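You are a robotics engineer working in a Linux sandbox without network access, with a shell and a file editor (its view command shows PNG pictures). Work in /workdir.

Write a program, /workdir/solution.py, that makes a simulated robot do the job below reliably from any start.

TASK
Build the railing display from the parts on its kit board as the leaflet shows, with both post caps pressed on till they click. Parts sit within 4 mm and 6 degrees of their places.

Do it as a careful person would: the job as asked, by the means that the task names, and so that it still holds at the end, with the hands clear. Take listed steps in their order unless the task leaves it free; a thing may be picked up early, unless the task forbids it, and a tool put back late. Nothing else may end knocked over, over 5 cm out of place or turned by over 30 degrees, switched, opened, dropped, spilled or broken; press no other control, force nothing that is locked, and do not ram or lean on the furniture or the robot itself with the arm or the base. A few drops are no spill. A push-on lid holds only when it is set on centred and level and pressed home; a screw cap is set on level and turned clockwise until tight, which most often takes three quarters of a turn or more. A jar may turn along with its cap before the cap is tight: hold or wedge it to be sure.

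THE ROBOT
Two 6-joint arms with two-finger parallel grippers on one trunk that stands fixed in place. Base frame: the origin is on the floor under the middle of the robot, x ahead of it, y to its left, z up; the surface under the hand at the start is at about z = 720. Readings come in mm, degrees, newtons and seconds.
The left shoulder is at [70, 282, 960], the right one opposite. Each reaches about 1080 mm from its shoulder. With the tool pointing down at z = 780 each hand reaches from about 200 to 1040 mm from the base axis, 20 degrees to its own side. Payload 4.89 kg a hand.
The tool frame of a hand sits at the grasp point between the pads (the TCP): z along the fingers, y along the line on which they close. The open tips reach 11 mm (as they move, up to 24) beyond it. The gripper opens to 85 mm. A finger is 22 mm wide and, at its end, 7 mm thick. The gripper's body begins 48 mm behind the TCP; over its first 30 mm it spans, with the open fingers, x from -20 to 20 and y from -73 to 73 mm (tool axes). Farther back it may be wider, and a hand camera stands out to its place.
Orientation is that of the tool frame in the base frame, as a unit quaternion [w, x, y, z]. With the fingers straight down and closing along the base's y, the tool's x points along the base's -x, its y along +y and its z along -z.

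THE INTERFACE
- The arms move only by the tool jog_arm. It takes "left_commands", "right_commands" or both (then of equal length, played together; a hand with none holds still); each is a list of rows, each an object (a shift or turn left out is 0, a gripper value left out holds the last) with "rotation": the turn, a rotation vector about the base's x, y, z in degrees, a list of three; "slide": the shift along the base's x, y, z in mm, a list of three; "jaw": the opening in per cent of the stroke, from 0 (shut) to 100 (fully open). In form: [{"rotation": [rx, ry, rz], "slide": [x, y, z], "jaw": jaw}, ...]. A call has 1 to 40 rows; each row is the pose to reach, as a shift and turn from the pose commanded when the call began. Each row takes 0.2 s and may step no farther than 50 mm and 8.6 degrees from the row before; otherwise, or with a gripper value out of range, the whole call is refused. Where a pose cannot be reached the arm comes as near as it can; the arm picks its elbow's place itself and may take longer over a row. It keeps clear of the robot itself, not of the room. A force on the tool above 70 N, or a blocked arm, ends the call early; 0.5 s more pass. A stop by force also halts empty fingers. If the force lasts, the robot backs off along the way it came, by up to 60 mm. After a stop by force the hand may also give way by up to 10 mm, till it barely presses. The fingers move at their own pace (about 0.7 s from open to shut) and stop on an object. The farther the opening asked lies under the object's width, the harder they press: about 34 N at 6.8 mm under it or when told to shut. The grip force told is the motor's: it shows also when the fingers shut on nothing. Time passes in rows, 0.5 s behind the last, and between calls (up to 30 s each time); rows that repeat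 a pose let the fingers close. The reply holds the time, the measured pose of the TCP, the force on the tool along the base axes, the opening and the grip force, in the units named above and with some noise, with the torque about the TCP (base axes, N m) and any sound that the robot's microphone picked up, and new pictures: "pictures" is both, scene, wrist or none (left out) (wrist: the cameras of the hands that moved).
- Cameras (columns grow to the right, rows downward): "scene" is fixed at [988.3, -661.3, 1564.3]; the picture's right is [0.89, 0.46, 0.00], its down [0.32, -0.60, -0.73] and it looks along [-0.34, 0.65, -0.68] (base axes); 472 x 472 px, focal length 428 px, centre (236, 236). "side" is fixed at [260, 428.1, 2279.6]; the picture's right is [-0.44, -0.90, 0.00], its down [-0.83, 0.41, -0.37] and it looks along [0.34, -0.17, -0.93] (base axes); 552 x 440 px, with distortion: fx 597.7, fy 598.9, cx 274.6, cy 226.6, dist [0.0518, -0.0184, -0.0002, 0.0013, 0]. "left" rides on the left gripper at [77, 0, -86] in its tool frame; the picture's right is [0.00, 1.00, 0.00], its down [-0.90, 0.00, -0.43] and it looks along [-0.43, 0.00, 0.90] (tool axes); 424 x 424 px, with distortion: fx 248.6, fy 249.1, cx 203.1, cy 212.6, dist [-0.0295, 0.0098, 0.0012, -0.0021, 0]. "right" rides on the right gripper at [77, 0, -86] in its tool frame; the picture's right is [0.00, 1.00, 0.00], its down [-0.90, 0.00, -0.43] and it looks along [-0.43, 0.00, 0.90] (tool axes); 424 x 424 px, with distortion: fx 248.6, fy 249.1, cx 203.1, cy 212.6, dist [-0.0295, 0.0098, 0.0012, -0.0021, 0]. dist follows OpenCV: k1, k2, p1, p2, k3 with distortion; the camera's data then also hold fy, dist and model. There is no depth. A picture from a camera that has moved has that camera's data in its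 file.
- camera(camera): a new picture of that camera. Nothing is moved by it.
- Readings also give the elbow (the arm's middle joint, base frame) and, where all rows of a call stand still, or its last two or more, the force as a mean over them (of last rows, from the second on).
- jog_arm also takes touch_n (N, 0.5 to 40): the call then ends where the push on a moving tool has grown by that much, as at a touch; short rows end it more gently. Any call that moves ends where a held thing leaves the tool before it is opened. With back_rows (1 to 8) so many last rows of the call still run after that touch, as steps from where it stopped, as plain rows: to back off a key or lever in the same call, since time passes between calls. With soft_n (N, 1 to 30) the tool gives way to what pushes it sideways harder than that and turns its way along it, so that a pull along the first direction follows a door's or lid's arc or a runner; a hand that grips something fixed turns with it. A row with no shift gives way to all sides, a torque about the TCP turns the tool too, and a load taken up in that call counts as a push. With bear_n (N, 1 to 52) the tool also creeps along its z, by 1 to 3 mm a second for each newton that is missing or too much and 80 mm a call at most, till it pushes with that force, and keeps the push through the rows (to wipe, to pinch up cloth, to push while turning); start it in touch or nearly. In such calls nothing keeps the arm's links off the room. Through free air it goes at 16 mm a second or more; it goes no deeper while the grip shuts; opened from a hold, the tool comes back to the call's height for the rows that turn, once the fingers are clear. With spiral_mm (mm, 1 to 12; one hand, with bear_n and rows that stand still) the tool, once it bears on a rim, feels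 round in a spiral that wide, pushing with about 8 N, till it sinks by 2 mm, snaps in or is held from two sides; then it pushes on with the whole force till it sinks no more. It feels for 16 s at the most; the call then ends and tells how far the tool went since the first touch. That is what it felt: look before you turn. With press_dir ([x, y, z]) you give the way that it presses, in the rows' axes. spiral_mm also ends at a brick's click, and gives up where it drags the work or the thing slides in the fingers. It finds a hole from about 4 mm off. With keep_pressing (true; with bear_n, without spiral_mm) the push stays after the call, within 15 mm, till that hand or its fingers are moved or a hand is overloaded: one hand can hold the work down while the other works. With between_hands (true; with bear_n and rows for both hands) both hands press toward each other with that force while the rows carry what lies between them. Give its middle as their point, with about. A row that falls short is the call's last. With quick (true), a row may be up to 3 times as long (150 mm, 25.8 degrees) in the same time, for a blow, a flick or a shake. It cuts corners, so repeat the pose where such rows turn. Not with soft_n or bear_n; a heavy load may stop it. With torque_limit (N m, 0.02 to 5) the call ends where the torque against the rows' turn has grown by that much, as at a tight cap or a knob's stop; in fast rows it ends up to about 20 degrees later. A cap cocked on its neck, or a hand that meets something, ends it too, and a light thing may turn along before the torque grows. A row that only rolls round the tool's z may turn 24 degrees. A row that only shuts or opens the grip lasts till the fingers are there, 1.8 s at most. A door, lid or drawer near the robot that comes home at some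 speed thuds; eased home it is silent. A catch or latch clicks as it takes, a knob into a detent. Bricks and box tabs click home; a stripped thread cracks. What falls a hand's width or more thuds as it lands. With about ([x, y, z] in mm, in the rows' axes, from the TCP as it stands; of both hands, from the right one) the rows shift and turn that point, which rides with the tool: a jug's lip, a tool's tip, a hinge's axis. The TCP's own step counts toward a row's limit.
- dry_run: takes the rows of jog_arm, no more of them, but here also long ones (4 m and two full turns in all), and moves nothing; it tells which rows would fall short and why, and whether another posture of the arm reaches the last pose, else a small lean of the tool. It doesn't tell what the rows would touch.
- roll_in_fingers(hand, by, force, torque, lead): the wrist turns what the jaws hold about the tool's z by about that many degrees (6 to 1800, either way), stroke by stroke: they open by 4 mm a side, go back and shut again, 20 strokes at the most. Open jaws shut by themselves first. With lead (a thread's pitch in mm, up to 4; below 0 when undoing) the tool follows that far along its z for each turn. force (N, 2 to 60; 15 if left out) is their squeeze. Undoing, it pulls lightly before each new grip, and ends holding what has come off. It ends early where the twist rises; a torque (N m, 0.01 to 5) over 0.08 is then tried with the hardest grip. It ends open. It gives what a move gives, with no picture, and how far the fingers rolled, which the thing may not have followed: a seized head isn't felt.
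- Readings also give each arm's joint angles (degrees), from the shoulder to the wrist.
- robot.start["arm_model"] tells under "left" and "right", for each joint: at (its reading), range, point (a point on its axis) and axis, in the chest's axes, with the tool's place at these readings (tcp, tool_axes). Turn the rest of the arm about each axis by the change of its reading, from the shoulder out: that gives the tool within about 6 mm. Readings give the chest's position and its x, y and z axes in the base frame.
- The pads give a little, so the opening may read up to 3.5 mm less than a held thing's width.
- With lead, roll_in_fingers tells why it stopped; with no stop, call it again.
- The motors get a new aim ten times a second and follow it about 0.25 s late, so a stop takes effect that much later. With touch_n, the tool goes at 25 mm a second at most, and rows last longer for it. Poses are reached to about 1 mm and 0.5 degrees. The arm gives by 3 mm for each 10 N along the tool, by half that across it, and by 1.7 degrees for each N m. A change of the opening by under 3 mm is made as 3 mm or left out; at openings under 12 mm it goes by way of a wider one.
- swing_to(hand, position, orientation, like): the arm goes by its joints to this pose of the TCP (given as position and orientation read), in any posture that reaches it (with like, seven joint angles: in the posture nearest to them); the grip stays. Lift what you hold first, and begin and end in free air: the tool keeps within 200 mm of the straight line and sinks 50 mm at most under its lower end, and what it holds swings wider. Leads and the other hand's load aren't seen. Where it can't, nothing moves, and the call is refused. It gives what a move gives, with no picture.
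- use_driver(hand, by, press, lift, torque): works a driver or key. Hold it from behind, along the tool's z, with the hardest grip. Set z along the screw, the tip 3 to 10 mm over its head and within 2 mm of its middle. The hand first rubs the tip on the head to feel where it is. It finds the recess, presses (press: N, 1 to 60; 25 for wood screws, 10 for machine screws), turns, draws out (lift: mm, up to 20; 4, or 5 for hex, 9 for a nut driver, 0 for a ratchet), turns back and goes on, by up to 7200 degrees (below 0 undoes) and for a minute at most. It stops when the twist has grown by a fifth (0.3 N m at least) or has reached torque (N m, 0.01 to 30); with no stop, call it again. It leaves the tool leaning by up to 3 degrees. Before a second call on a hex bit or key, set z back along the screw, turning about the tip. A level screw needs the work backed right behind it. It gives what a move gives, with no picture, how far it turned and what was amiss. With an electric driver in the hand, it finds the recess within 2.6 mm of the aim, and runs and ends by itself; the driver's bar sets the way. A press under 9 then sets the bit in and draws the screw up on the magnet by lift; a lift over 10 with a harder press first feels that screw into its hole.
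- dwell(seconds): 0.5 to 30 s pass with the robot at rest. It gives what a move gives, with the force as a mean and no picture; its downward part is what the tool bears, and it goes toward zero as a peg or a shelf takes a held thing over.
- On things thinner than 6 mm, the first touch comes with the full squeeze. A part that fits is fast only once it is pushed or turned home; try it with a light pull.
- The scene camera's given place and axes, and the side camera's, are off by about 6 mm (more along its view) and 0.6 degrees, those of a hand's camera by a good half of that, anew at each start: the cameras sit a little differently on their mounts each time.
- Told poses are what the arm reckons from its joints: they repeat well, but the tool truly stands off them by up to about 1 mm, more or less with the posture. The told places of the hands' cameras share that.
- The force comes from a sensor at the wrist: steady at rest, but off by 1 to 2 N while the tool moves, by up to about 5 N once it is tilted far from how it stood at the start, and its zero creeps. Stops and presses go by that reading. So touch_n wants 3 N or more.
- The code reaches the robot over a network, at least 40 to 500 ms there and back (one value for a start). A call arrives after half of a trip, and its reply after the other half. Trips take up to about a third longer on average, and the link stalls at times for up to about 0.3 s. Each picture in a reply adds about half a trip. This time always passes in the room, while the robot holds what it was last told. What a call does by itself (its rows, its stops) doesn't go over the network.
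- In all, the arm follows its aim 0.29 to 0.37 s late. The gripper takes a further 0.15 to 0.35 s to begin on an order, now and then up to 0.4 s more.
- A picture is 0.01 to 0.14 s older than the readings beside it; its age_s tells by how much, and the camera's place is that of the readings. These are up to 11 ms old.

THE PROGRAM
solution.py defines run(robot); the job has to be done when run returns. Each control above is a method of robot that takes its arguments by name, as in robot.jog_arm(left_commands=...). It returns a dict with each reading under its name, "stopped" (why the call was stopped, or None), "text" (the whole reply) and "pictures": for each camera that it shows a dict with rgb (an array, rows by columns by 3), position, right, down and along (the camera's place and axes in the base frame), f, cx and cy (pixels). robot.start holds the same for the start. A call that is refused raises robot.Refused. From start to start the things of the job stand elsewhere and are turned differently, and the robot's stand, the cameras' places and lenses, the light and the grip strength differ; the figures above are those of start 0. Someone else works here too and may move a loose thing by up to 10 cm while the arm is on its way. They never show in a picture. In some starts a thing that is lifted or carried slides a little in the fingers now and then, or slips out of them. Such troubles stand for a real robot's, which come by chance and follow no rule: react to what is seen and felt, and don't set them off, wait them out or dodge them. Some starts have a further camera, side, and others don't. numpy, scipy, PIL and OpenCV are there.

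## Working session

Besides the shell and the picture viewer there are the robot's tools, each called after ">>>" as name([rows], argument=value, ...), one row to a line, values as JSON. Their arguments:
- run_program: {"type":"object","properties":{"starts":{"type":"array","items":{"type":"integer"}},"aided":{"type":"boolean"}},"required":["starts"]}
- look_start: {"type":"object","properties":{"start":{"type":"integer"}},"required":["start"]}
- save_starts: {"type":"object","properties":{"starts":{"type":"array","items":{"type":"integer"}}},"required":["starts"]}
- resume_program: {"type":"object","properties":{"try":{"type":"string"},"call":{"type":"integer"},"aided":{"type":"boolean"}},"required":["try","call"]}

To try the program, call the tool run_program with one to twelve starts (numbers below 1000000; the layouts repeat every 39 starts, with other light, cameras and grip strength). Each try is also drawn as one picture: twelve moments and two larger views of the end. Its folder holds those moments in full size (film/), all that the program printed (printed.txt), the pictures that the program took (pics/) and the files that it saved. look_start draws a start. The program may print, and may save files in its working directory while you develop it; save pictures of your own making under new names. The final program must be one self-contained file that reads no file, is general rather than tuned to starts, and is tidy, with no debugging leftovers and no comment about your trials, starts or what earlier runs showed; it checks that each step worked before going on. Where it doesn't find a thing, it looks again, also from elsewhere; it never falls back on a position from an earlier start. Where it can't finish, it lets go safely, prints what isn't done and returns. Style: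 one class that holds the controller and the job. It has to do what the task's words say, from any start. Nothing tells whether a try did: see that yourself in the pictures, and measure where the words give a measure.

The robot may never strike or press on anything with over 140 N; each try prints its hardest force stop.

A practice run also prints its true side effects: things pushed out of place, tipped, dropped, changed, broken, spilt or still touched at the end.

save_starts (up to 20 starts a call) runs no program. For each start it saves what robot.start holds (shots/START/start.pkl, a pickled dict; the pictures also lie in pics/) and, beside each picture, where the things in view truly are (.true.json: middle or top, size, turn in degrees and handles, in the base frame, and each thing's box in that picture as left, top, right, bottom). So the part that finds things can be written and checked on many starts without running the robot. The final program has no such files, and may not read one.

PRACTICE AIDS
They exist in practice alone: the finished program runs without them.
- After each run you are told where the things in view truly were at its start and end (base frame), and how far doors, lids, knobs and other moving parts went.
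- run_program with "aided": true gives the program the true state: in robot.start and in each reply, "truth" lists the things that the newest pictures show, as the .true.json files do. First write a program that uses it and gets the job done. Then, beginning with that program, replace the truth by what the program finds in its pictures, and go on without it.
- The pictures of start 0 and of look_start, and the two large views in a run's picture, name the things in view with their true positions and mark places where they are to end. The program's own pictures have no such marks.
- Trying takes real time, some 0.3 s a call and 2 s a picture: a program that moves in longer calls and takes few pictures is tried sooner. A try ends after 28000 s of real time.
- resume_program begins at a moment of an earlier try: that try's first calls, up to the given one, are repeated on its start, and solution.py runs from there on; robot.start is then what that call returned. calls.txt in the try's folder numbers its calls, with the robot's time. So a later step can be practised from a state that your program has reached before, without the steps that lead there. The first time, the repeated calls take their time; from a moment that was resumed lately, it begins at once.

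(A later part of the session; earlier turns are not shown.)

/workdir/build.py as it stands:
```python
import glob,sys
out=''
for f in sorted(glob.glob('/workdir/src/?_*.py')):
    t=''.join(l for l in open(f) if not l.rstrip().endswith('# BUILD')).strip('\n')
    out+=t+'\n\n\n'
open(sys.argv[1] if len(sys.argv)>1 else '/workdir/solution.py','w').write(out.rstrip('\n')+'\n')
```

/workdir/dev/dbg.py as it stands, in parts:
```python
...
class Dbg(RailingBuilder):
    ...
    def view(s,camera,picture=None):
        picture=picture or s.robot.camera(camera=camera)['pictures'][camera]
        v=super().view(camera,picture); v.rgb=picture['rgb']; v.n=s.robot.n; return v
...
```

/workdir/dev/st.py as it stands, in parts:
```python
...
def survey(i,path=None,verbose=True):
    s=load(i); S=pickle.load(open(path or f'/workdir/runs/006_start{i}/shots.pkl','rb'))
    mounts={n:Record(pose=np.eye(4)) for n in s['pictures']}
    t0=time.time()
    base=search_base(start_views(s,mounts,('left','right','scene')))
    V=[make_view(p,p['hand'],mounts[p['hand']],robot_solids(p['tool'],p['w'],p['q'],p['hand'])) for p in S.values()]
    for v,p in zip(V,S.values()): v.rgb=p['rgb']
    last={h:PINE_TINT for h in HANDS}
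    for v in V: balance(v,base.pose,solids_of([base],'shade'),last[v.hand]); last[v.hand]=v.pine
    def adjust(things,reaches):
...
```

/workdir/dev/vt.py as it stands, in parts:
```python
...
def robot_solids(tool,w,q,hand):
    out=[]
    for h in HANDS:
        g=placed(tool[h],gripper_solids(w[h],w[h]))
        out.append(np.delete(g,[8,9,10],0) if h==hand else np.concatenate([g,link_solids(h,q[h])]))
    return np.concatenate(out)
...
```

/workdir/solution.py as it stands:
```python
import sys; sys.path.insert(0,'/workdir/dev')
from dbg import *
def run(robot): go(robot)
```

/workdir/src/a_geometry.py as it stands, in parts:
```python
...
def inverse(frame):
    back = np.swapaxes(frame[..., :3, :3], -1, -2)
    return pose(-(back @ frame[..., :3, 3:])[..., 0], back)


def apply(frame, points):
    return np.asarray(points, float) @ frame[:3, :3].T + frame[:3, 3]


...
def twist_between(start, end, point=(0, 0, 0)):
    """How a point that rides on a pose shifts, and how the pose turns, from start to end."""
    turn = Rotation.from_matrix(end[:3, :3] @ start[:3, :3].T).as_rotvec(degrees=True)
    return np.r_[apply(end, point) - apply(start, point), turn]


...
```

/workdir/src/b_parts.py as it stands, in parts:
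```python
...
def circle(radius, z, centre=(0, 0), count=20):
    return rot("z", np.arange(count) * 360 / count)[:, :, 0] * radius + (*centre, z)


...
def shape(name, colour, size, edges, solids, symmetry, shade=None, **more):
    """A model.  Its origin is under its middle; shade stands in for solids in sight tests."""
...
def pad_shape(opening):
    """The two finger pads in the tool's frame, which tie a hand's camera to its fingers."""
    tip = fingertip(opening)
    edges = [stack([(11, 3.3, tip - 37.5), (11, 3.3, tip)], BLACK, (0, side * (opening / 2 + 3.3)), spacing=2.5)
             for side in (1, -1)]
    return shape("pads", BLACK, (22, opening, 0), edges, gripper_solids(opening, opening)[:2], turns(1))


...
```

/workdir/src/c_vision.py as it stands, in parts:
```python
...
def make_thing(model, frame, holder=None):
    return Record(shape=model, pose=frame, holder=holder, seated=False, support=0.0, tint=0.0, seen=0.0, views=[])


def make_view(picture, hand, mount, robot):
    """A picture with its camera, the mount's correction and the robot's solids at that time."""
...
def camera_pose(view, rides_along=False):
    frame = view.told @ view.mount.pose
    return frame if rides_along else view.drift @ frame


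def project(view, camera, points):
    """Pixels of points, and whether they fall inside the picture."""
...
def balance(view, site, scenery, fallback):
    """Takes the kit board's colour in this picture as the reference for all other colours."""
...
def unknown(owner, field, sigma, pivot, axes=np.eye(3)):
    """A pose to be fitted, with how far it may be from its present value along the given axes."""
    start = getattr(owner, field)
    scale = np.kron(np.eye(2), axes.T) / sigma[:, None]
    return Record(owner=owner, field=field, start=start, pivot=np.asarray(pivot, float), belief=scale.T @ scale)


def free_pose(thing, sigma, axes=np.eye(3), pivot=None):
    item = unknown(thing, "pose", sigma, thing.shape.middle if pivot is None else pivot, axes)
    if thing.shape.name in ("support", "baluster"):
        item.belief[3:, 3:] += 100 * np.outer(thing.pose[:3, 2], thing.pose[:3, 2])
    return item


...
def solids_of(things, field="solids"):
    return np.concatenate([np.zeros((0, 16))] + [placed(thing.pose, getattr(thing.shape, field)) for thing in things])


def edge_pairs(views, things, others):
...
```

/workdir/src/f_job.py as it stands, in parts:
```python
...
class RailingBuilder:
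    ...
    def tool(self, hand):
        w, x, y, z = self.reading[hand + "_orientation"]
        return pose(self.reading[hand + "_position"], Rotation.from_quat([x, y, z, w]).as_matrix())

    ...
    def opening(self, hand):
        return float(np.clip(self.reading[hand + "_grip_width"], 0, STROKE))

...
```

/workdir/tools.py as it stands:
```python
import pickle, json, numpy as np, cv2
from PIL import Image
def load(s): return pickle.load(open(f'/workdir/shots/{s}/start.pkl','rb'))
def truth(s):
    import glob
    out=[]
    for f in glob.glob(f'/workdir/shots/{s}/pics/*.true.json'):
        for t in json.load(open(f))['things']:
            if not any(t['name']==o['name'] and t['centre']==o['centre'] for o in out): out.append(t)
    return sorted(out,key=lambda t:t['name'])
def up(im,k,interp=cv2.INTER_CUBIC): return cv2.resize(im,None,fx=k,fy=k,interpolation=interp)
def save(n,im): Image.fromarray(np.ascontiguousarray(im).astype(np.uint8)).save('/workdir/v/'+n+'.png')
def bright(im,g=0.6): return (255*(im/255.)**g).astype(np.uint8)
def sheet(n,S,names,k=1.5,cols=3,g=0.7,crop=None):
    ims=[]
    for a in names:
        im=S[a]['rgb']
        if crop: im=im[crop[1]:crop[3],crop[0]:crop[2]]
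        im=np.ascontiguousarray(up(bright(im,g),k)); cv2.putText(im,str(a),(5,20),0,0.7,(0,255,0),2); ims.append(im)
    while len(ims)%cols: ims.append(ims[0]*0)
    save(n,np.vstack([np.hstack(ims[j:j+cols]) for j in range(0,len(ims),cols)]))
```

```bash
cd /workdir; cut -c1-230 runs/007_start0/log.txt | head -90; ls runs/007_start0
```

```text
   #1 t4 r n11  p[ 480.2 -399.8 1149.8] f[ 0.3  0.2 -0.1] w85.2  
   #2 t5 l n1  jaw85 p[ 608.9  327.2 1061.4] f[-0.1  0.2 -0.1] w85.2  
   #3 t8 l n11  p[ 721.6   87.7 1070.3] f[ 0.5 -0.5 -1. ] w85.2  
   #5 t11 l n10  p[ 669.1  318.3 1071. ] f[ 0.  -0.7  0.3] w85.2  
   #7 t14 l n11  p[ 740.3  358.4 1059.9] f[-0.4 -0.7 -0.9] w85.2  
   #9 t18 l n10  p[ 798.7  578.8 1060.8] f[ 0.7 -1.2 -0.6] w85.2  
   #11 t22 l n16  p[ 678.   668.2 1060.6] f[ 0.  -0.5  0. ] w85.2  
   #13 t26 l n16  p[ 757.7  697.2 1051.2] f[-0.3 -0.7  0.1] w85.2  the left forearm leant on something, up to 19 N
   #15 t31 l n16  p[ 519.9  451.2 1098.8] f[-0.1  0.1  0.2] w85.2  the left forearm leant on something, up to 14 N
   #16 t32 r n1  jaw85 p[ 480.3 -399.7 1149.9] f[ 0.  -0.3  0.2] w85.2  
   #17 t35 r n10  p[ 673.4 -292.3 1111.1] f[-0.4 -0.6  0. ] w85.2  
   #19 t39 r n16  p[ 722.9 -211.5 1109.8] f[-0.4 -0.2  0.3] w85.2  
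   #21 t47 r n33  p[ 754.6 -341.1 1110.8] f[0.2 0.4 0.3] w85.2  
   #23 t51 r n16  p[ 822.7 -231.3 1091.1] f[0.7 0.9 0.1] w85.2  
   #25 t54 r n10  p[ 682.7  -42.5 1080.6] f[ 1.1  0.1 -0.6] w85.2  
   #27 t57 r n8  p[ 771.9   18.3 1079.9] f[ 0.8  1.8 -0.3] w85.2  
calib base [812.7 182.7 729.2] 0.74 [array([-0.1,  3.5, -1. ,  0.2,  0.4,  0. ]), array([ 1.2, -0. ,  2.1,  0.4,  0. ,  0.1])] pads 0.51
  found baluster at [ -55.4 -464.7   72.8] sup 0.79 tint 0.71 seen 213 vs truth [-0.1 -1.  -1.3] yaw 0.1/-90 tilt 0.4/0
  found baluster at [ -55.1 -417.4   72.8] sup 0.85 tint 0.71 seen 197 vs truth [ 0.2 -0.7 -1.4] yaw 0.1/-90 tilt 0.6/0
  found baluster at [ -55.3 -370.4   72.8] sup 0.83 tint 0.78 seen 164 vs truth [-0.1 -0.7 -1.4] yaw 0.1/-90 tilt 0.5/0
  found baluster at [ -55.1 -323.2   72.8] sup 0.81 tint 0.69 seen 202 vs truth [ 0.1 -0.5 -1.5] yaw 0.1/-90 tilt 0.4/0
  found baluster at [ -55.  -276.2   72.7] sup 0.84 tint 0.75 seen 201 vs truth [ 0.1 -0.4 -1.7] yaw 0.1/-90 tilt 0.2/0
  found guide rail at [-150.2   -0.1   10.9] sup 0.89 tint 0.82 seen 417 vs truth [-0.5 -0.6 -1.8] yaw 90.1/-90 tilt 0.1/0
  found hand rail at [-145.1 -320.4   12.9] sup 0.87 tint 0.87 seen 157 vs truth [-0.  -0.9 -1.4] yaw 90.1/-90 tilt 0.1/0
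  found sleeve at [ -70.2 -552.6   99.1] sup 0.84 tint 0.83 seen 637 vs truth [ 0.8 -0.7 -0.9] yaw 52.3/52 tilt 0.1/0
  found bottom rail at [-185.3  320.9   14.9] sup 0.84 tint 0.83 seen 616 vs truth [-0.9 -0.6 -2.2] yaw 84.5/-96 tilt 0.1/0
  found sleeve at [  74.9 -427.6  110.3] sup 0.83 tint 0.80 seen 1051 vs truth [ 0.5 -0.4 -0.9] yaw 165.6/166 tilt 0.1/0
  found support at [ 84.1 541.1  11.4] sup 0.82 tint 0.94 seen 288 vs truth [-0.8 -0.1 -2.2] yaw 0.1/157 tilt 0.1/0
  found collar at [-82.3 322.8   8.6] sup 0.73 tint 0.82 seen 520 vs truth [-1.  -0.6 -2.6] yaw 35.4/125 tilt 0.1/0
  found collar at [-66.2 480.    8.9] sup 0.72 tint 0.93 seen 484 vs truth [-1.1 -0.4 -2.5] yaw 63.6/-27 tilt 0.1/0
  found cap at [ 55.2 385.1  17.1] sup 0.66 tint 0.85 seen 339 vs truth [-0.5 -0.1 -2.3] yaw 5.1/-85 tilt 0.1/0
  found cap at [ 71.1 277.1  17. ] sup 0.63 tint 0.89 seen 336 vs truth [-0.5 -0.1 -2.3] yaw 5.6/-85 tilt 0.1/0
  missing [] cpu 18
calib base [813.2 182.1 729.5] 0.78 [array([ 0.2,  4. , -0.9,  0.1,  0.4,  0. ]), array([ 1.2, -0.2,  2.2,  0.3,  0. ,  0.1])] pads 0.54
=== STEP collar [  0. 170.  28.] call 28 real 40 cpu 20
PICK left collar at [-66.1 480.4   8.4] sup 0.85 tint 0.92 seen 432 vs truth [-0.2 -0.5 -3. ] yaw 63.6/-27 tilt 0.3/0 grasp [-30.1   0.   22.4] z [ 0.2  0.5 -0.9] x [-0.4 -0.8 -0.5]
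   #29 t81 r n23  p[ 479.4 -399.4 1149.4] f[ 0.8 -0.2  0.3] w85.2  
   #30 t82 l n1  jaw85 p[ 519.7  451.  1098.8] f[ 0.1 -0.1  0.1] w85.2  
   #31 t86 l n16  p[718.2 604.  811.1] f[-0.5  0.  -0.4] w85.2  
 review [('bot', array([-0.2,  1.9,  0.4,  0.1,  0.3, -0. ])), ('col', array([ 0.4,  1.7,  1. ,  0.2, -0.2, -0.1]))]  []
   #33 t88 l n1  p[721.7 612.5 798.6] f[-0.6 -0.7 -1.1] w85.2  
   #34 t91 l n11 {'touch_n': 6} p[733.6 637.1 750.8] f[-0.5  0.5 -0.7] w85.2  
   #35 t92 l n1  jaw64 p[733.6 637.2 751. ] f[-0.3  0.1 -0.2] w74.0  
   #36 t94 l n5  p[733.1 637.4 795.9] f[ 0.  -0.4 -1.5] w74.0  
 measure #37 collar at [-66.4 482.8  53.3] sup 0.69 tint 0.80 seen 105 vs truth [ 0.5  1.  -3.1] yaw 63.7/-27 tilt 0.3/0 drift [array([-0.1, -1.1, -0.8])]
 grip change [-0.   0.2  0.9  0.2  0.2  0. ]
   #38 t99 l n17  p[783.3 351.3 900.4] f[ 0.2 -0.8 -1.3] w74.0  
Traceback (most recent call last):
  File "/workdir/dev/dbg.py", line 65, in go
    try: (fn or Dbg.build)(b)
         ~~~~~~~~~~~~~~~~~^^^
  File "/workdir/src/f_job.py", line 456, in build
    self.complete(step)
    ~~~~~~~~~~~~~^^^^^^
  File "/workdir/dev/dbg.py", line 62, in complete
    log('=== STEP',step.shape.name,step.goal[:3,3],'call',s.robot.n,'real %.0f cpu %.0f'%(time.time()-s.t0,time.process_time()-s.c0)); super().complete(step)
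                                                                                                                                       ~~~~~~~~~~~~~~~~^^^^^^
  File "/workdir/src/f_job.py", line 445, in complete
    self.insert(hand, step, way)
    ~~~~~~~~~~~^^^^^^^^^^^^^^^^^
  File "/workdir/src/f_job.py", line 406, in insert
    swept = np.concatenate([placed(tools, self.gripper(hand)), link_solids(hand, solve_arm(hand, tools)[0]),
            ~~~~~~~~~~~~~~^^^^^^^^^^^^^^^^^^^^^^^^^^^^^^^^^^^^^^^^^^^^^^^^^^^^^^^^^^^^^^^^^^^^^^^^^^^^^^^^^^
ValueError: all the input array dimensions except for the concatenation axis must match exactly, but along dimension 0, the array at index 0 has size 3 and the array at index 2 has size 2

END real 53 cpu 20
calls.txt
film
film.png
log.txt
o028_search.jpg
o037_collar.jpg
pics
printed.txt
solution.py
tape.pkl
```

```bash
cd /workdir; cat > dev/replay.py <<'EOF'
from dbg import *
class Replay:
    class Refused(Exception): pass
    def __init__(s,run):
        import glob
        s.start,s.tape=pickle.load(open(glob.glob('/workdir/runs/%s*/tape.pkl'%run)[0],'rb')); s.i=0
    def next(s,kind):
        k,a,rep=s.tape[s.i]; s.i+=1
        assert k==kind,(s.i,k,kind)
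        return rep
    def jog_arm(s,**k): return s.next('jog')
    def camera(s,**k): return s.next('cam')
def views_of(b,run,first,last):
    R=Replay(run); V=[]
    for n,(k,a,rep) in enumerate(R.tape[:last],1):
        if k=='jog': b.reading=rep
        elif n>=first:
            h=a['camera']; v=b.view(h,rep['pictures'][h]); v.n=n; v.truth=rep.get('truth'); V.append(v)
            if h in HANDS: v.pads=make_thing(pad_shape(b.opening(h)),b.tool(h)); v.pads.views=[v]; v.tool=b.tool(h)
    return V
EOF
mkdir -p /tmp/w; cd /tmp/w; cat > /tmp/t.py <<'EOF'
import sys; sys.path[:0]=['/workdir/dev']
from replay import *
import vt
from tools import *
np.set_printoptions(precision=2)
def sets():
    b=Dbg(Replay('007')); b.base=make_thing(BASE,vt.tsite(truth(0))); yield b,views_of(b,'007',1,28)
    for i in (2,10,31,37):
        b=Dbg(Replay('007')); b.base=make_thing(BASE,vt.tsite(truth(i))); V=[]
        for p in pickle.load(open(f'/workdir/runs/006_start{i}/shots.pkl','rb')).values():
            h=p['hand']; v=make_view(p,h,b.mounts[h],vt.robot_solids(p['tool'],p['w'],p['q'],h)); v.rgb=p['rgb']; balance(v,b.site,solids_of([b.base],'shade'),PINE_TINT)
            v.pads=make_thing(pad_shape(85.),p['tool'][h]); v.pads.views=[v]; v.tool=p['tool'][h]; V.append(v)
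        yield b,V
ims=[]
for b,V in sets():
    U=[unknown(b.mounts[h],'pose',MOUNT_ERROR,(0,0,0)) for h in HANDS]+[unknown(v,'drift',ARM_ERROR,v.told[:3,3]) for v in V]
    fit(V,[b.base],U,[])
    for h in HANDS:
        W=[v for v in V if v.hand==h]; o=[]
        for v in W:
            fit([v],[v.pads],[free_pose(v.pads,np.array([3,3,3,.01,.01,.01]))],[]); o.append(np.r_[(inverse(v.tool)@v.pads.pose)[:3,3],v.pads.support])
        print(h,'mount',twist_between(np.eye(4),b.mounts[h].pose),'pads',np.median(o,0),np.std(o,0))
    v=V[1]; im=np.ascontiguousarray(up(bright(v.rgb,.55),5))
    for _,t,e in edge_pairs([v],[v.pads],[]):
        for p in (project(v,camera_pose(v,True),apply(t.pose,t.shape.points[e.index]))[0]+.5)*5: cv2.circle(im,(int(p[0]),int(p[1])),2,(0,255,0),-1)
    ims.append(im[1170:1820,200:760])
save('t',np.hstack(ims[:3]))
EOF
python /tmp/t.py
```

```text
left mount [ 0.57  4.21 -2.91  0.08  0.42  0.1 ] pads [ 0.65  0.39 -0.69  0.74] [0.36 0.65 0.4  0.05]
right mount [ 1.27 -0.76  1.59  0.23  0.06  0.18] pads [ 0.78  0.01 -0.26  0.71] [0.27 0.17 0.3  0.03]
left mount [-2.56 -0.04 -1.37  0.19 -0.29 -0.01] pads [ 0.83  0.43 -0.37  0.7 ] [0.29 0.39 0.28 0.03]
right mount [ 3.51 -2.66 -2.23 -0.16  0.26  0.02] pads [ 0.28  1.49 -0.78  0.7 ] [0.07 0.18 0.2  0.05]
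left mount [ 1.47  1.21 -1.37 -0.52  0.37 -0.2 ] pads [ 0.43 -0.64 -0.67  0.73] [0.26 0.22 0.48 0.03]
right mount [ 1.55 -0.24  3.51 -0.16  0.11 -0.06] pads [ 0.13  0.01 -0.21  0.65] [0.19 0.17 0.19 0.01]
left mount [ 1.31  2.27 -3.81 -0.32 -0.12 -0.1 ] pads [ 1.07  1.18 -0.82  0.69] [0.09 0.21 0.11 0.03]
right mount [ 3.67 -1.07 -6.84  0.39 -0.25  0.23] pads [ 0.44  0.38 -0.16  0.72] [0.15 0.15 0.14 0.03]
left mount [ 0.12  4.54 -2.54  0.3  -0.07  0.02] pads [ 0.96  0.79 -0.27  0.62] [0.52 0.23 0.27 0.05]
right mount [ 5.3  -0.94  1.31  0.14  0.13 -0.14] pads [ 0.45  0.11 -0.77  0.7 ] [0.33 0.16 0.21 0.02]
```

View /workdir/v/t.png

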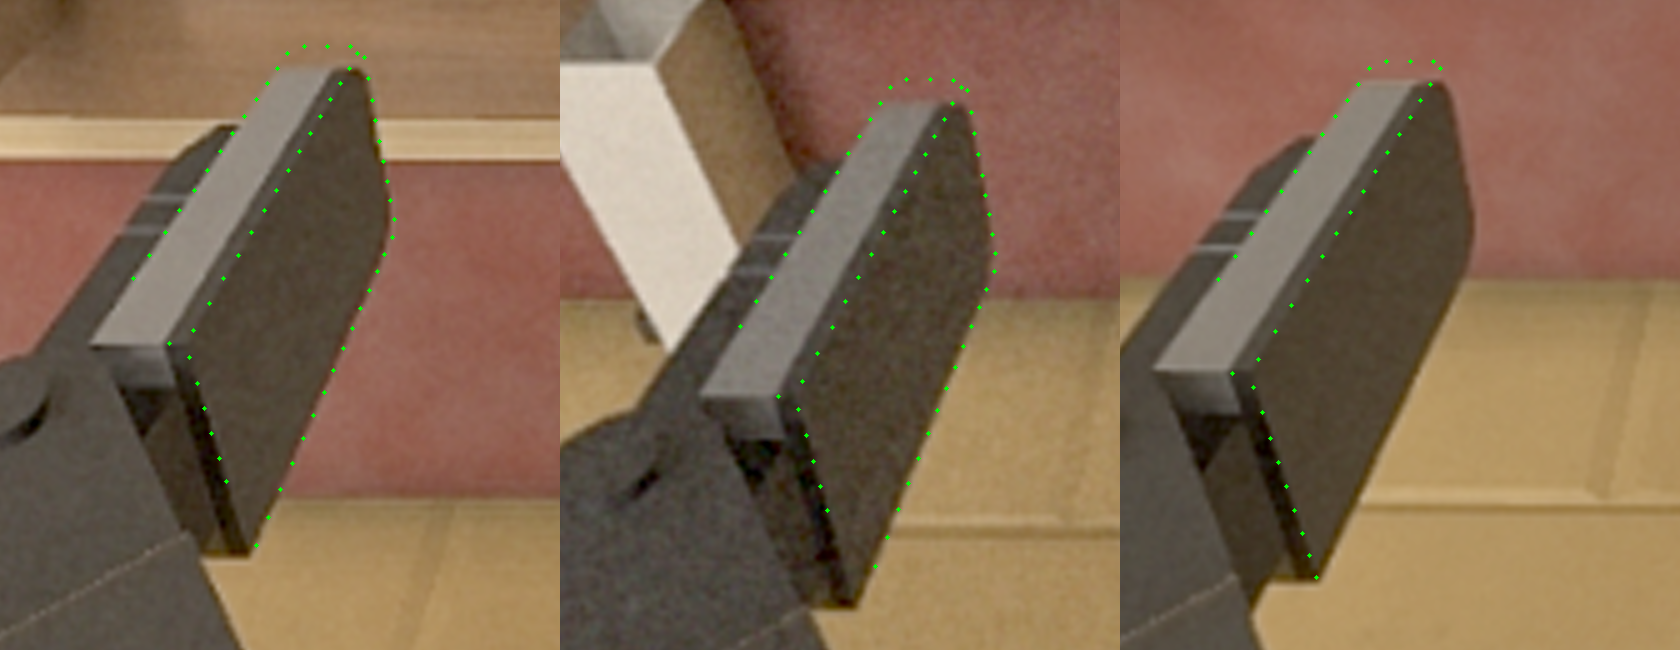

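```bash
cd /workdir && wc -l src/*.py dev/*.py build.py solution.py && cat src/a_geometry.py src/b_parts.py
```

```text
   263 src/a_geometry.py
   182 src/b_parts.py
   255 src/c_vision.py
   235 src/d_search.py
   266 src/e_plan.py
   462 src/f_job.py
    35 dev/colstat.py
    38 dev/ctl.py
    68 dev/dbg.py
    35 dev/kin.py
    18 dev/m1.py
    32 dev/m2.py
    22 dev/m3.py
    29 dev/m4.py
   100 dev/meas.py
    35 dev/pt.py
    20 dev/replay.py
    36 dev/st.py
    33 dev/vt.py
     6 build.py
     3 solution.py
  2173 total
"""Builds the railing display from the parts on its kit board.

The hand cameras are calibrated on the kit itself and every part is found by fitting the
edges of its model to the pictures.  A planner picks the hand, the grasp and, where one
hand can't do it alone, a hand-over or a place to set the part down.  Each part is measured
again in the fingers, lowered by touch and then checked in a new picture.

Lengths are in mm and angles in degrees.  A pose is a 4 x 4 matrix.  "Site" axes have their
origin under the middle of the display's base, x away from the robot and y along the base.
"""
from functools import lru_cache
from itertools import product
from types import SimpleNamespace as Record

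import cv2
import numpy as np
from scipy.spatial.transform import Rotation

# ---------------------------------------------------------------------------- poses

DOWN = np.diag([-1.0, 1.0, -1.0])
UP = np.array([0.0, 0.0, 1.0])
norm = np.linalg.norm


def rot(axis, degrees):
    """Rotation matrices about the x, y or z axis."""
    angle = np.radians(np.asarray(degrees, float))
    i = "xyz".index(axis)
    j, k = (i + 1) % 3, (i + 2) % 3
    turn = np.zeros(angle.shape + (3, 3))
    turn[..., i, i] = 1
    turn[..., j, j] = turn[..., k, k] = np.cos(angle)
    turn[..., k, j] = np.sin(angle)
    turn[..., j, k] = -np.sin(angle)
    return turn


def pose(place=(0, 0, 0), turn=np.eye(3)):
    place, turn = np.asarray(place, float), np.asarray(turn, float)
    frame = np.zeros(np.broadcast_shapes(place.shape[:-1], turn.shape[:-2]) + (4, 4))
    frame[..., :3, :3], frame[..., :3, 3], frame[..., 3, 3] = turn, place, 1
    return frame


def inverse(frame):
    back = np.swapaxes(frame[..., :3, :3], -1, -2)
    return pose(-(back @ frame[..., :3, 3:])[..., 0], back)


def apply(frame, points):
    return np.asarray(points, float) @ frame[:3, :3].T + frame[:3, 3]


def unit(vectors):
    return vectors / (norm(vectors, axis=-1, keepdims=True) + 1e-12)


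def nudge(frame, twist, pivot):
    """The pose after a turn about the pivot (twist[3:]) and a shift (twist[:3])."""
    turn = Rotation.from_rotvec(twist[3:], degrees=True).as_matrix()
    return pose(pivot - turn @ pivot + twist[:3], turn) @ frame


def twist_between(start, end, point=(0, 0, 0)):
    """How a point that rides on a pose shifts, and how the pose turns, from start to end."""
    turn = Rotation.from_matrix(end[:3, :3] @ start[:3, :3].T).as_rotvec(degrees=True)
    return np.r_[apply(end, point) - apply(start, point), turn]


def straight(start, end, step):
    """Poses on the straight way to the end, at most step mm and 6 degrees apart."""
    twist = twist_between(start, end)
    count = int(max(norm(twist[:3]) / step, norm(twist[3:]) / 6)) + 1
    return np.array([nudge(start, twist * (i + 1) / count, start[:3, 3]) for i in range(count)])


def angle_between(a, b):
    return np.degrees(np.arccos(np.clip(np.sum(unit(a) * unit(b), -1), -1, 1)))


# ---------------------------------------------------------------------------- solids
# A solid is a box with rounded edges, kept as one row of 16 numbers:
# its axes (9), its middle (3), its half sizes (3) and the radius that is added all round.


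def solid(middle, half, turn=np.eye(3), radius=0.0):
    middle, turn = np.asarray(middle, float), np.asarray(turn, float)
    row = np.zeros(np.broadcast_shapes(middle.shape[:-1], turn.shape[:-2]) + (16,))
    row[..., :9] = turn.reshape(turn.shape[:-2] + (9,))
    row[..., 9:12], row[..., 12:15], row[..., 15] = middle, half, radius
    return row


def block(low, high):
    return solid(np.add(low, high) / 2, np.abs(np.subtract(high, low)) / 2)


def capsule(start, end, radius):
    axis = unit(end - start)
    side = unit(np.cross(axis, [0.31, 0.53, 0.79]))
    half = norm(end - start, axis=-1, keepdims=True) / 2 * UP
    return solid((start + end) / 2, half, np.stack([side, np.cross(axis, side), axis], -1), radius)


def unpack(solids):
    axes = solids[..., :9].reshape(solids.shape[:-1] + (3, 3))
    return axes, solids[..., 9:12], solids[..., 12:15], solids[..., 15]


def placed(frames, solids):
    """The solids moved to one pose, or to each of many."""
    axes, middle, half, radius = unpack(solids)
    turn = frames[..., None, :3, :3]
    middle = (turn @ middle[..., None])[..., 0] + frames[..., None, :3, 3]
    return solid(middle, half, turn @ axes, radius)


def separation(first, second):
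    """Gaps between pairs of solids along their best separating axis; negative on overlap."""
    axes_a, middle_a, a, radius_a = unpack(first)
    axes_b, middle_b, b, radius_b = unpack(second)
    turn = np.swapaxes(axes_a, 1, 2) @ axes_b
    size = np.abs(turn)
    shift = np.einsum("nij,ni->nj", axes_a, middle_b - middle_a)
    faces_a = np.abs(shift) - a - np.einsum("nij,nj->ni", size, b)
    faces_b = np.abs(np.einsum("nij,ni->nj", turn, shift)) - b - np.einsum("nij,ni->nj", size, a)
    i, j = [1, 2, 0], [2, 0, 1]
    across = (np.abs(shift[:, j, None] * turn[:, i] - shift[:, i, None] * turn[:, j])
              - a[:, i, None] * size[:, j] - a[:, j, None] * size[:, i]
              - b[:, None, i] * size[:, :, j] - b[:, None, j] * size[:, :, i])
    length = np.sqrt(np.maximum(1 - turn ** 2, 1e-9))
    edges = np.where(length > 0.03, across / length, -np.inf).max((1, 2))
    return np.maximum(np.maximum(faces_a.max(1), faces_b.max(1)), edges) - radius_a - radius_b


def bounds(solids):
    axes, middle, half, radius = unpack(solids)
    reach = (np.abs(axes) @ half[..., None])[..., 0] + radius[..., None]
    return middle - reach, middle + reach


def gaps(bodies, obstacles, limit=40.0):
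    """For poses x solids: how far each solid is from the nearest obstacle, up to the limit."""
    flat = bodies.reshape(-1, 16)
    result = np.full(len(flat), limit)
    if len(flat) and len(obstacles):
        (low, high), (their_low, their_high) = bounds(flat), bounds(obstacles)
        near = np.ones((len(flat), len(obstacles)), bool)
        for k in range(3):
            near &= low[:, None, k] < their_high[:, k] + limit
            near &= high[:, None, k] > their_low[:, k] - limit
        rows, columns = np.nonzero(near)
        for start in range(0, len(rows), 20000):
            i, j = rows[start:start + 20000], columns[start:start + 20000]
            np.minimum.at(result, i, separation(flat[i], obstacles[j]))
    return result.reshape(bodies.shape[:-1])


def hidden(points, eye, solids, inset=0.3):
    """Which points have a solid between them and the eye."""
    if not len(points):
        return np.zeros(0, bool)
    axes, middle, half, radius = unpack(solids)
    half = half + 0.9 * radius[:, None] - inset
    centre = points.mean(0)
    sight = capsule(eye, centre, norm(points - centre, axis=1).max())
    near = separation(np.broadcast_to(sight, solids.shape), solid(middle, half, axes)) < 0
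    axes, middle, half = axes[near], middle[near], half[near, None]
    start = (points - middle[:, None]) @ axes
    way = (eye - points) @ axes + 1e-9
    first, second = (-half - start) / way, (half - start) / way
    enter = np.maximum(np.minimum(first, second).max(2), 0)
    leave = np.minimum(np.maximum(first, second).min(2), 0.95)
    return (enter < leave).any(0)


# ---------------------------------------------------------------------------- the robot

HANDS = ("left", "right")
OTHER = {"left": "right", "right": "left"}
MIRROR = {"left": np.diag([1.0, -1.0, 1.0, 1.0]), "right": np.eye(4)}
SHOULDER = np.array([60.0, -420.0, 960.0])
UPPER_ARM, FOREARM, SIDE_STEP, WRIST, TOOL = 425.0, 392.0, 134.0, 100.0, 242.0
JOINT_LOW = np.array([-120.0, -50.0, 16.0, -55.0, 22.0, -170.0])
JOINT_HIGH = np.array([120.0, 100.0, 150.0, 260.0, 158.0, 170.0])
CAMERA_PLACE, CAMERA_SLANT = np.array([77.0, 0.0, -86.0]), 25.5
STROKE = 85.0


def arm_points(joints):
    """Shoulder, elbow, three wrist points and the tool's turn for the right arm's joints."""
    swing, lift, elbow, nod, tilt, roll = np.moveaxis(np.asarray(joints, float), -1, 0)
    plane, pitch = rot("z", swing), lift + elbow - nod
    shoulder = SHOULDER + 0 * plane[..., 0]
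    middle = shoulder + UPPER_ARM * (plane @ rot("y", lift))[..., 2]
    first = middle + FOREARM * (plane @ rot("y", lift + elbow))[..., 2]
    second = first + SIDE_STEP * plane[..., 1]
    wrist = plane @ rot("y", pitch)
    turn = wrist @ rot("x", 90 - tilt) @ DOWN @ rot("z", roll)
    return shoulder, middle, first, second, second + WRIST * wrist[..., 0], turn


def tool_pose(hand, joints):
    *_, wrist, turn = arm_points(joints)
    return MIRROR[hand] @ pose(wrist + TOOL * turn[..., 2], turn) @ MIRROR[hand]


def solve_arm(hand, tools):
    """Joint angles for tool poses, and by how many degrees they stay inside their limits."""
    tools = MIRROR[hand] @ tools @ MIRROR[hand]
    x, y, z = np.moveaxis(tools[..., :3, 3] - TOOL * tools[..., :3, 2] - SHOULDER, -1, 0)
    radius = np.maximum(np.hypot(x, y), SIDE_STEP)
    swing = np.arctan2(y, x) - np.arcsin(SIDE_STEP / radius)
    turn = rot("z", -np.degrees(swing)) @ tools[..., :3, :3] @ DOWN
    pitch = np.arctan2(turn[..., 0, 2], turn[..., 2, 2])
    tilt = np.arccos(np.clip(-turn[..., 1, 2], -1, 1))
    roll = -np.arctan2(turn[..., 1, 0], turn[..., 1, 1])
    out = np.sqrt(radius ** 2 - SIDE_STEP ** 2) - WRIST * np.cos(pitch)
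    up = z + WRIST * np.sin(pitch)
    bend = (out ** 2 + up ** 2 - UPPER_ARM ** 2 - FOREARM ** 2) / (2 * UPPER_ARM * FOREARM)
    elbow = np.arccos(np.clip(bend, -1, 1))
    lift = np.arctan2(out, up) - np.arctan2(FOREARM * np.sin(elbow), UPPER_ARM + FOREARM * np.cos(elbow))
    joints = np.degrees(np.stack([swing, lift, elbow, lift + elbow - pitch, tilt, roll], -1))
    return joints, joint_room(joints)


def joint_room(joints):
    return np.minimum(joints - JOINT_LOW, JOINT_HIGH - joints).min(-1)


def fingertip(opening):
    """How far the tips reach beyond the TCP: they swing forward as they close."""
    return np.sqrt(57.15 ** 2 - (opening / 2 - 5) ** 2) - 32.1


def gripper_solids(narrow, wide):
    """Two fingers that sweep between two openings, then their links, the palm and the camera."""
    tip, rear = fingertip(narrow), fingertip(wide)
    fingers, links = [], []
    for side in (1, -1):
        inner, outer = side * narrow / 2, side * wide / 2
        fingers.append(block((-11, inner, rear - 38), (11, outer + side * 13, tip)))
        for start, end, width, thickness in (
                ((side * 12.7, -76), (outer + side * 8, rear - 41), 19.5, 7),
                ((side * 61, -64 - wide / 4), (outer + side * 21, rear - 43), 14, 10)):
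            along = np.r_[0, np.subtract(end, start)]
            links.append(solid(np.r_[0, np.add(start, end) / 2], (width, thickness, norm(along) / 2 + 4),
                               rot("x", -np.degrees(np.arctan2(along[1], along[2])))))
    body = [block((-19, -42, -102), (19, 42, -48)), block((-56, -20, -120), (-30, 20, -81)),
            solid((82.5, 0, -98), (14, 15, 13), rot("y", -CAMERA_SLANT)),
            solid((55, 0, -115), (20, 6, 5), rot("y", -CAMERA_SLANT)),
            solid((0, 0, -200), (0, 0, 68), radius=41)]
    return np.array(fingers + links + body)


def link_solids(hand, joints):
    """Capsules round the wrist, the forearm and the upper arm."""
    shoulder, elbow, first, second, third, _ = (
        point * np.diag(MIRROR[hand])[:3] for point in arm_points(joints))
    side, ahead = unit(second - first), unit(third - second)
    return np.stack([capsule(second - 25 * ahead, third, 46), capsule(first - 25 * side, second, 50),
                     capsule(elbow, first, 52), capsule(shoulder + 138 * side, elbow + 138 * side, 68)], -2)
from a_geometry import *  # BUILD


# ---------------------------------------------------------------------------- the kit


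def ring(half_x, half_y, z, centre=(0, 0)):
    return np.array([(centre[0] + i * half_x, centre[1] + j * half_y, z)
                     for i, j in ((1, -1), (1, 1), (-1, 1), (-1, -1))], float)


def circle(radius, z, centre=(0, 0), count=20):
    return rot("z", np.arange(count) * 360 / count)[:, :, 0] * radius + (*centre, z)


def loft(rings, colour, spacing=6.0):
    """Sample points on the edges of a surface that is stretched over rings.

    The first and the last ring only close the surface.  Each sample holds its place, its
    edge's direction, the ways across both faces that meet there, whether the edge shows
    only as an outline, and its colour.
    """
    samples = []
    count = len(rings[0])

    def edge(start, end, one, other, smooth):
        pieces = int(np.clip(round(norm(end - start) / spacing), 1, 24))
        for share in (np.arange(pieces) + 0.5) / pieces:
            samples.append(np.r_[start + share * (end - start), unit(end - start), one, other, smooth, colour])

    for k, i in product(range(1, len(rings) - 1), range(count)):
        here, above, below, j = rings[k], rings[k + 1], rings[k - 1], (i + 1) % count
        middle = here[i] + here[j]
        edge(here[i], here[j], (above[i] + above[j] - middle) / 2, (below[i] + below[j] - middle) / 2, False)
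        if k < len(rings) - 2 and abs(above[i, 2] - here[i, 2]) > 3:
            edge(above[i], here[i], here[j] - here[i], here[i - 1] - here[i], count > 4)
    return np.array(samples)


def stack(levels, colour, centre=(0, 0), outline=ring, spacing=6.0):
    """The edges of a closed body from its cross sections (half sizes, then height)."""
    rings = [outline(*level, centre) for level in levels]
    lid = [np.roll(rings[k], len(rings[k]) // 2, 0) for k in (0, -1)]
    return loft([lid[0], *rings, lid[1]], colour, spacing)


def tube(outer, inner, height, colour):
    rings = [ring(inner, inner, 0), ring(outer, outer, 0), ring(outer, outer, height), ring(inner, inner, height)]
    walls = [placed(pose(turn=rot("z", turn)), block((inner, -outer, 0), (outer, outer, height))[None])[0]
             for turn in (0, 90, 180, 270)]
    return loft(rings + rings[:2], colour), walls


def hole(radius, wall, z, depth, colour, centre=(0, 0)):
    return loft([circle(radius + wall, z, centre), circle(radius, z, centre), circle(radius, z - depth, centre)], colour)


def turns(count, flip_height=None):
    """Poses that map a body onto itself: turns about z and, if given a height, end over end."""
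    spins = pose(turn=rot("z", np.arange(count) * 360 / count))
    if flip_height is None:
        return spins
    return np.concatenate([spins, spins @ pose((0, 0, flip_height), rot("x", 180))])


def shape(name, colour, size, edges, solids, symmetry, shade=None, **more):
    """A model.  Its origin is under its middle; shade stands in for solids in sight tests."""
    edges = np.concatenate(edges)
    return Record(name=name, colour=colour, size=np.array(size, float), middle=np.array([0, 0, size[2] / 2]),
                  points=edges[:, :3], tangents=edges[:, 3:6], across=edges[:, 6:12].reshape(-1, 2, 3),
                  smooth=edges[:, 12] > 0, colours=edges[:, 13].astype(int), solids=np.array(solids),
                  shade=np.array(solids if shade is None else shade), symmetry=symmetry, **more)


WHITE, BLACK, CEDAR, SILVER, WALNUT, PINE = range(6)
PLATE, POST_TOP, POST_Y, HOLE_PITCH = 28.0, 138.0, 170.0, 47.0
BOARD_THICKNESS, BOARD_MIDDLE, BOARD_HALF = 11.0, np.array([-45.0, 0.0]), np.array([155.0, 500.0])
RACK_MIDDLE = np.array([-55.0, -370.0])
HOLES = HOLE_PITCH * np.arange(-2, 3)


def base_shape():
    edges = [stack([(70, 220, 0), (70, 220, PLATE)], WALNUT),
             stack([(4.9, PLATE), (4.9, PLATE + 10), (2.8, PLATE + 14)], SILVER, outline=circle)[::2]]
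    solids = [block((-70, -220, 0), (70, 220, PLATE)), block((-4, -4, PLATE), (4, 4, PLATE + 14))]
    shade = solids[:1]
    for y in (POST_Y, -POST_Y):
        edges.append(stack([(24.3, 24.3, PLATE), (24.3, 24.3, POST_TOP - 4), (20.3, 20.3, POST_TOP)], SILVER, (0, y)))
        solids.append(block((-24.3, y - 24.3, PLATE), (24.3, y + 24.3, POST_TOP)))
        shade.append(block((-24.3, y - 24.3, PLATE), (24.3, y + 24.3, POST_TOP - 4)))
    board = stack([(*BOARD_HALF, -BOARD_THICKNESS), (*BOARD_HALF, 0)], PINE, BOARD_MIDDLE)
    fixed = [block((*BOARD_MIDDLE - BOARD_HALF, -BOARD_THICKNESS), (*BOARD_MIDDLE + BOARD_HALF, 0)),
             block((*RACK_MIDDLE - (19, 118), 0), (*RACK_MIDDLE + (19, 118), 30))]
    return shape("base", WALNUT, (140, 440, PLATE), edges + [board], solids + fixed, turns(1), shade + fixed)


def collar_shape():
    edges, walls = tube(37, 29.7, 18, WHITE)
    return shape("collar", WHITE, (74, 74, 18), [edges], walls, turns(4))


def sleeve_shape():
    edges, walls = tube(28, 25, 220, WHITE)
    edges, brackets = [edges], []
    for z in (41, 171):
        for y, half, height in ((0, 15.8, 4), (17.8, 2, 18), (-17.8, 2, 18)):
            edges.append(stack([(9, half, z), (9, half, z + height)], BLACK, (37, y), spacing=4))
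            brackets.append(block((28, y - half, z), (46, y + half, z + height)))
    return shape("sleeve", WHITE, (56, 56, 220), edges, walls + brackets, turns(1))


def support_shape():
    rings = [circle(5.5, 0), circle(12, 0), circle(12, 45), circle(5.5, 45)]
    edges = loft(rings + rings[:2], WHITE, 4)
    edges = edges[(edges[:, 12] == 0) | (norm(edges[:, :2], axis=1) > 6)]
    return shape("support", WHITE, (24, 24, 45), [edges], [block((-11, -11, 0), (11, 11, 45))],
                 turns(24, 45), [block((-8, -8, 0), (8, 8, 45))])


def rail_shape(name, colour, height, through):
    edges = [stack([(140.5, 15, 0), (140.5, 15, height)], colour)]
    holes = np.concatenate([hole(8.6, 6, height, 20, colour, (x, 0)) for x in HOLES])
    edges.append(holes)
    if through:
        under = holes.copy()
        under[:, :12] *= np.tile([1, -1, -1], 4)
        under[:, 2] += height
        edges.append(under)
    return shape(name, colour, (281, 30, height), edges, [block((-140.5, -15, 0), (140.5, 15, height))], turns(2))


def baluster_shape():
    edges = stack([(7.2, 0), (8, 1), (8, 145), (7.2, 146)], BLACK, outline=circle)
    edges = edges[(edges[:, 12] > 0) | (np.abs(edges[:, 2] - 73) > 72.5)]
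    return shape("baluster", BLACK, (16, 16, 146), [edges], [block((-7.5, -7.5, 0), (7.5, 7.5, 146))],
                 turns(24, 146), [block((-5, -5, 0), (5, 5, 146))])


def hand_rail_shape():
    edges = [stack([(140.5, 24, 12), (140.5, 24, 23), (137.5, 21, 26)], CEDAR)]
    solids = [block((-140.5, -24, 12), (140.5, 24, 26))]
    for y in (19.9, -19.9):
        flange = stack([(119, 4.1, 0), (119, 4.1, 12)], CEDAR, (0, y))
        edges.append(flange[flange[:, 2] < 11.9])
        solids.append(block((-119, y - 4.1, 0), (119, y + 4.1, 12)))
    slab = edges[0]
    slab[:, 12] = slab[:, 2] > 24
    edges[0] = slab[(slab[:, 2] > 22) | (np.abs(slab[:, 0]) > 119)]
    shade = [block((-140.5, -24, 12), (140.5, 24, 23)), *solids[1:]]
    return shape("hand rail", CEDAR, (281, 48, 26), edges, solids, turns(2), shade)


def cap_shape():
    edges = stack([(21, 21, 0), (24.4, 24.4, 4), (24.4, 24.4, 10), (30, 30, 10), (30, 30, 20.5), (16, 16, 34)],
                  BLACK, spacing=5)
    core = [block((-30, -30, 10), (30, 30, 20.5)), block((-24.4, -24.4, 4), (24.4, 24.4, 10))]
    return shape("cap", BLACK, (60, 60, 34), [edges], core + [block((-22, -22, 0), (22, 22, 34))], turns(4),
                 core + [block((-16, -16, 0), (16, 16, 34))])


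def pad_shape(opening):
    """The two finger pads in the tool's frame, which tie a hand's camera to its fingers."""
    tip = fingertip(opening)
    edges = [stack([(11, 3.3, tip - 37.5), (11, 3.3, tip)], BLACK, (0, side * (opening / 2 + 3.3)), spacing=2.5)
             for side in (1, -1)]
    return shape("pads", BLACK, (22, opening, 0), edges, gripper_solids(opening, opening)[:2], turns(1))


BASE, COLLAR, SLEEVE, SUPPORT = base_shape(), collar_shape(), sleeve_shape(), support_shape()
BOTTOM_RAIL, GUIDE_RAIL = rail_shape("bottom rail", WHITE, 30, False), rail_shape("guide rail", SILVER, 22, True)
BALUSTER, HAND_RAIL, CAP = baluster_shape(), hand_rail_shape(), cap_shape()
POSTS = BASE.shade[1:3]

# The furniture round the kit, in site axes.
TABLE_LOW, TABLE_HIGH = np.array([-230.0, -615.0]), np.array([327.0, 617.0])
ROOM = np.array([
    block((*TABLE_LOW, -700), (*TABLE_HIGH, -BOARD_THICKNESS)),
    block((327, -1500, -700), (500, 1000, 1500)),                  # wall behind
    block((-1500, 667, -700), (500, 900, 1500)),                   # wall on the left
    block((-286, -1500, -700), (327, -618, 149)),                  # workbench
    block((-363, -863, 100), (-113, -663, 260)),                   # vice
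    solid((247, 320, 100), (40, 212, 152), rot("y", 30))])         # leaflet
```

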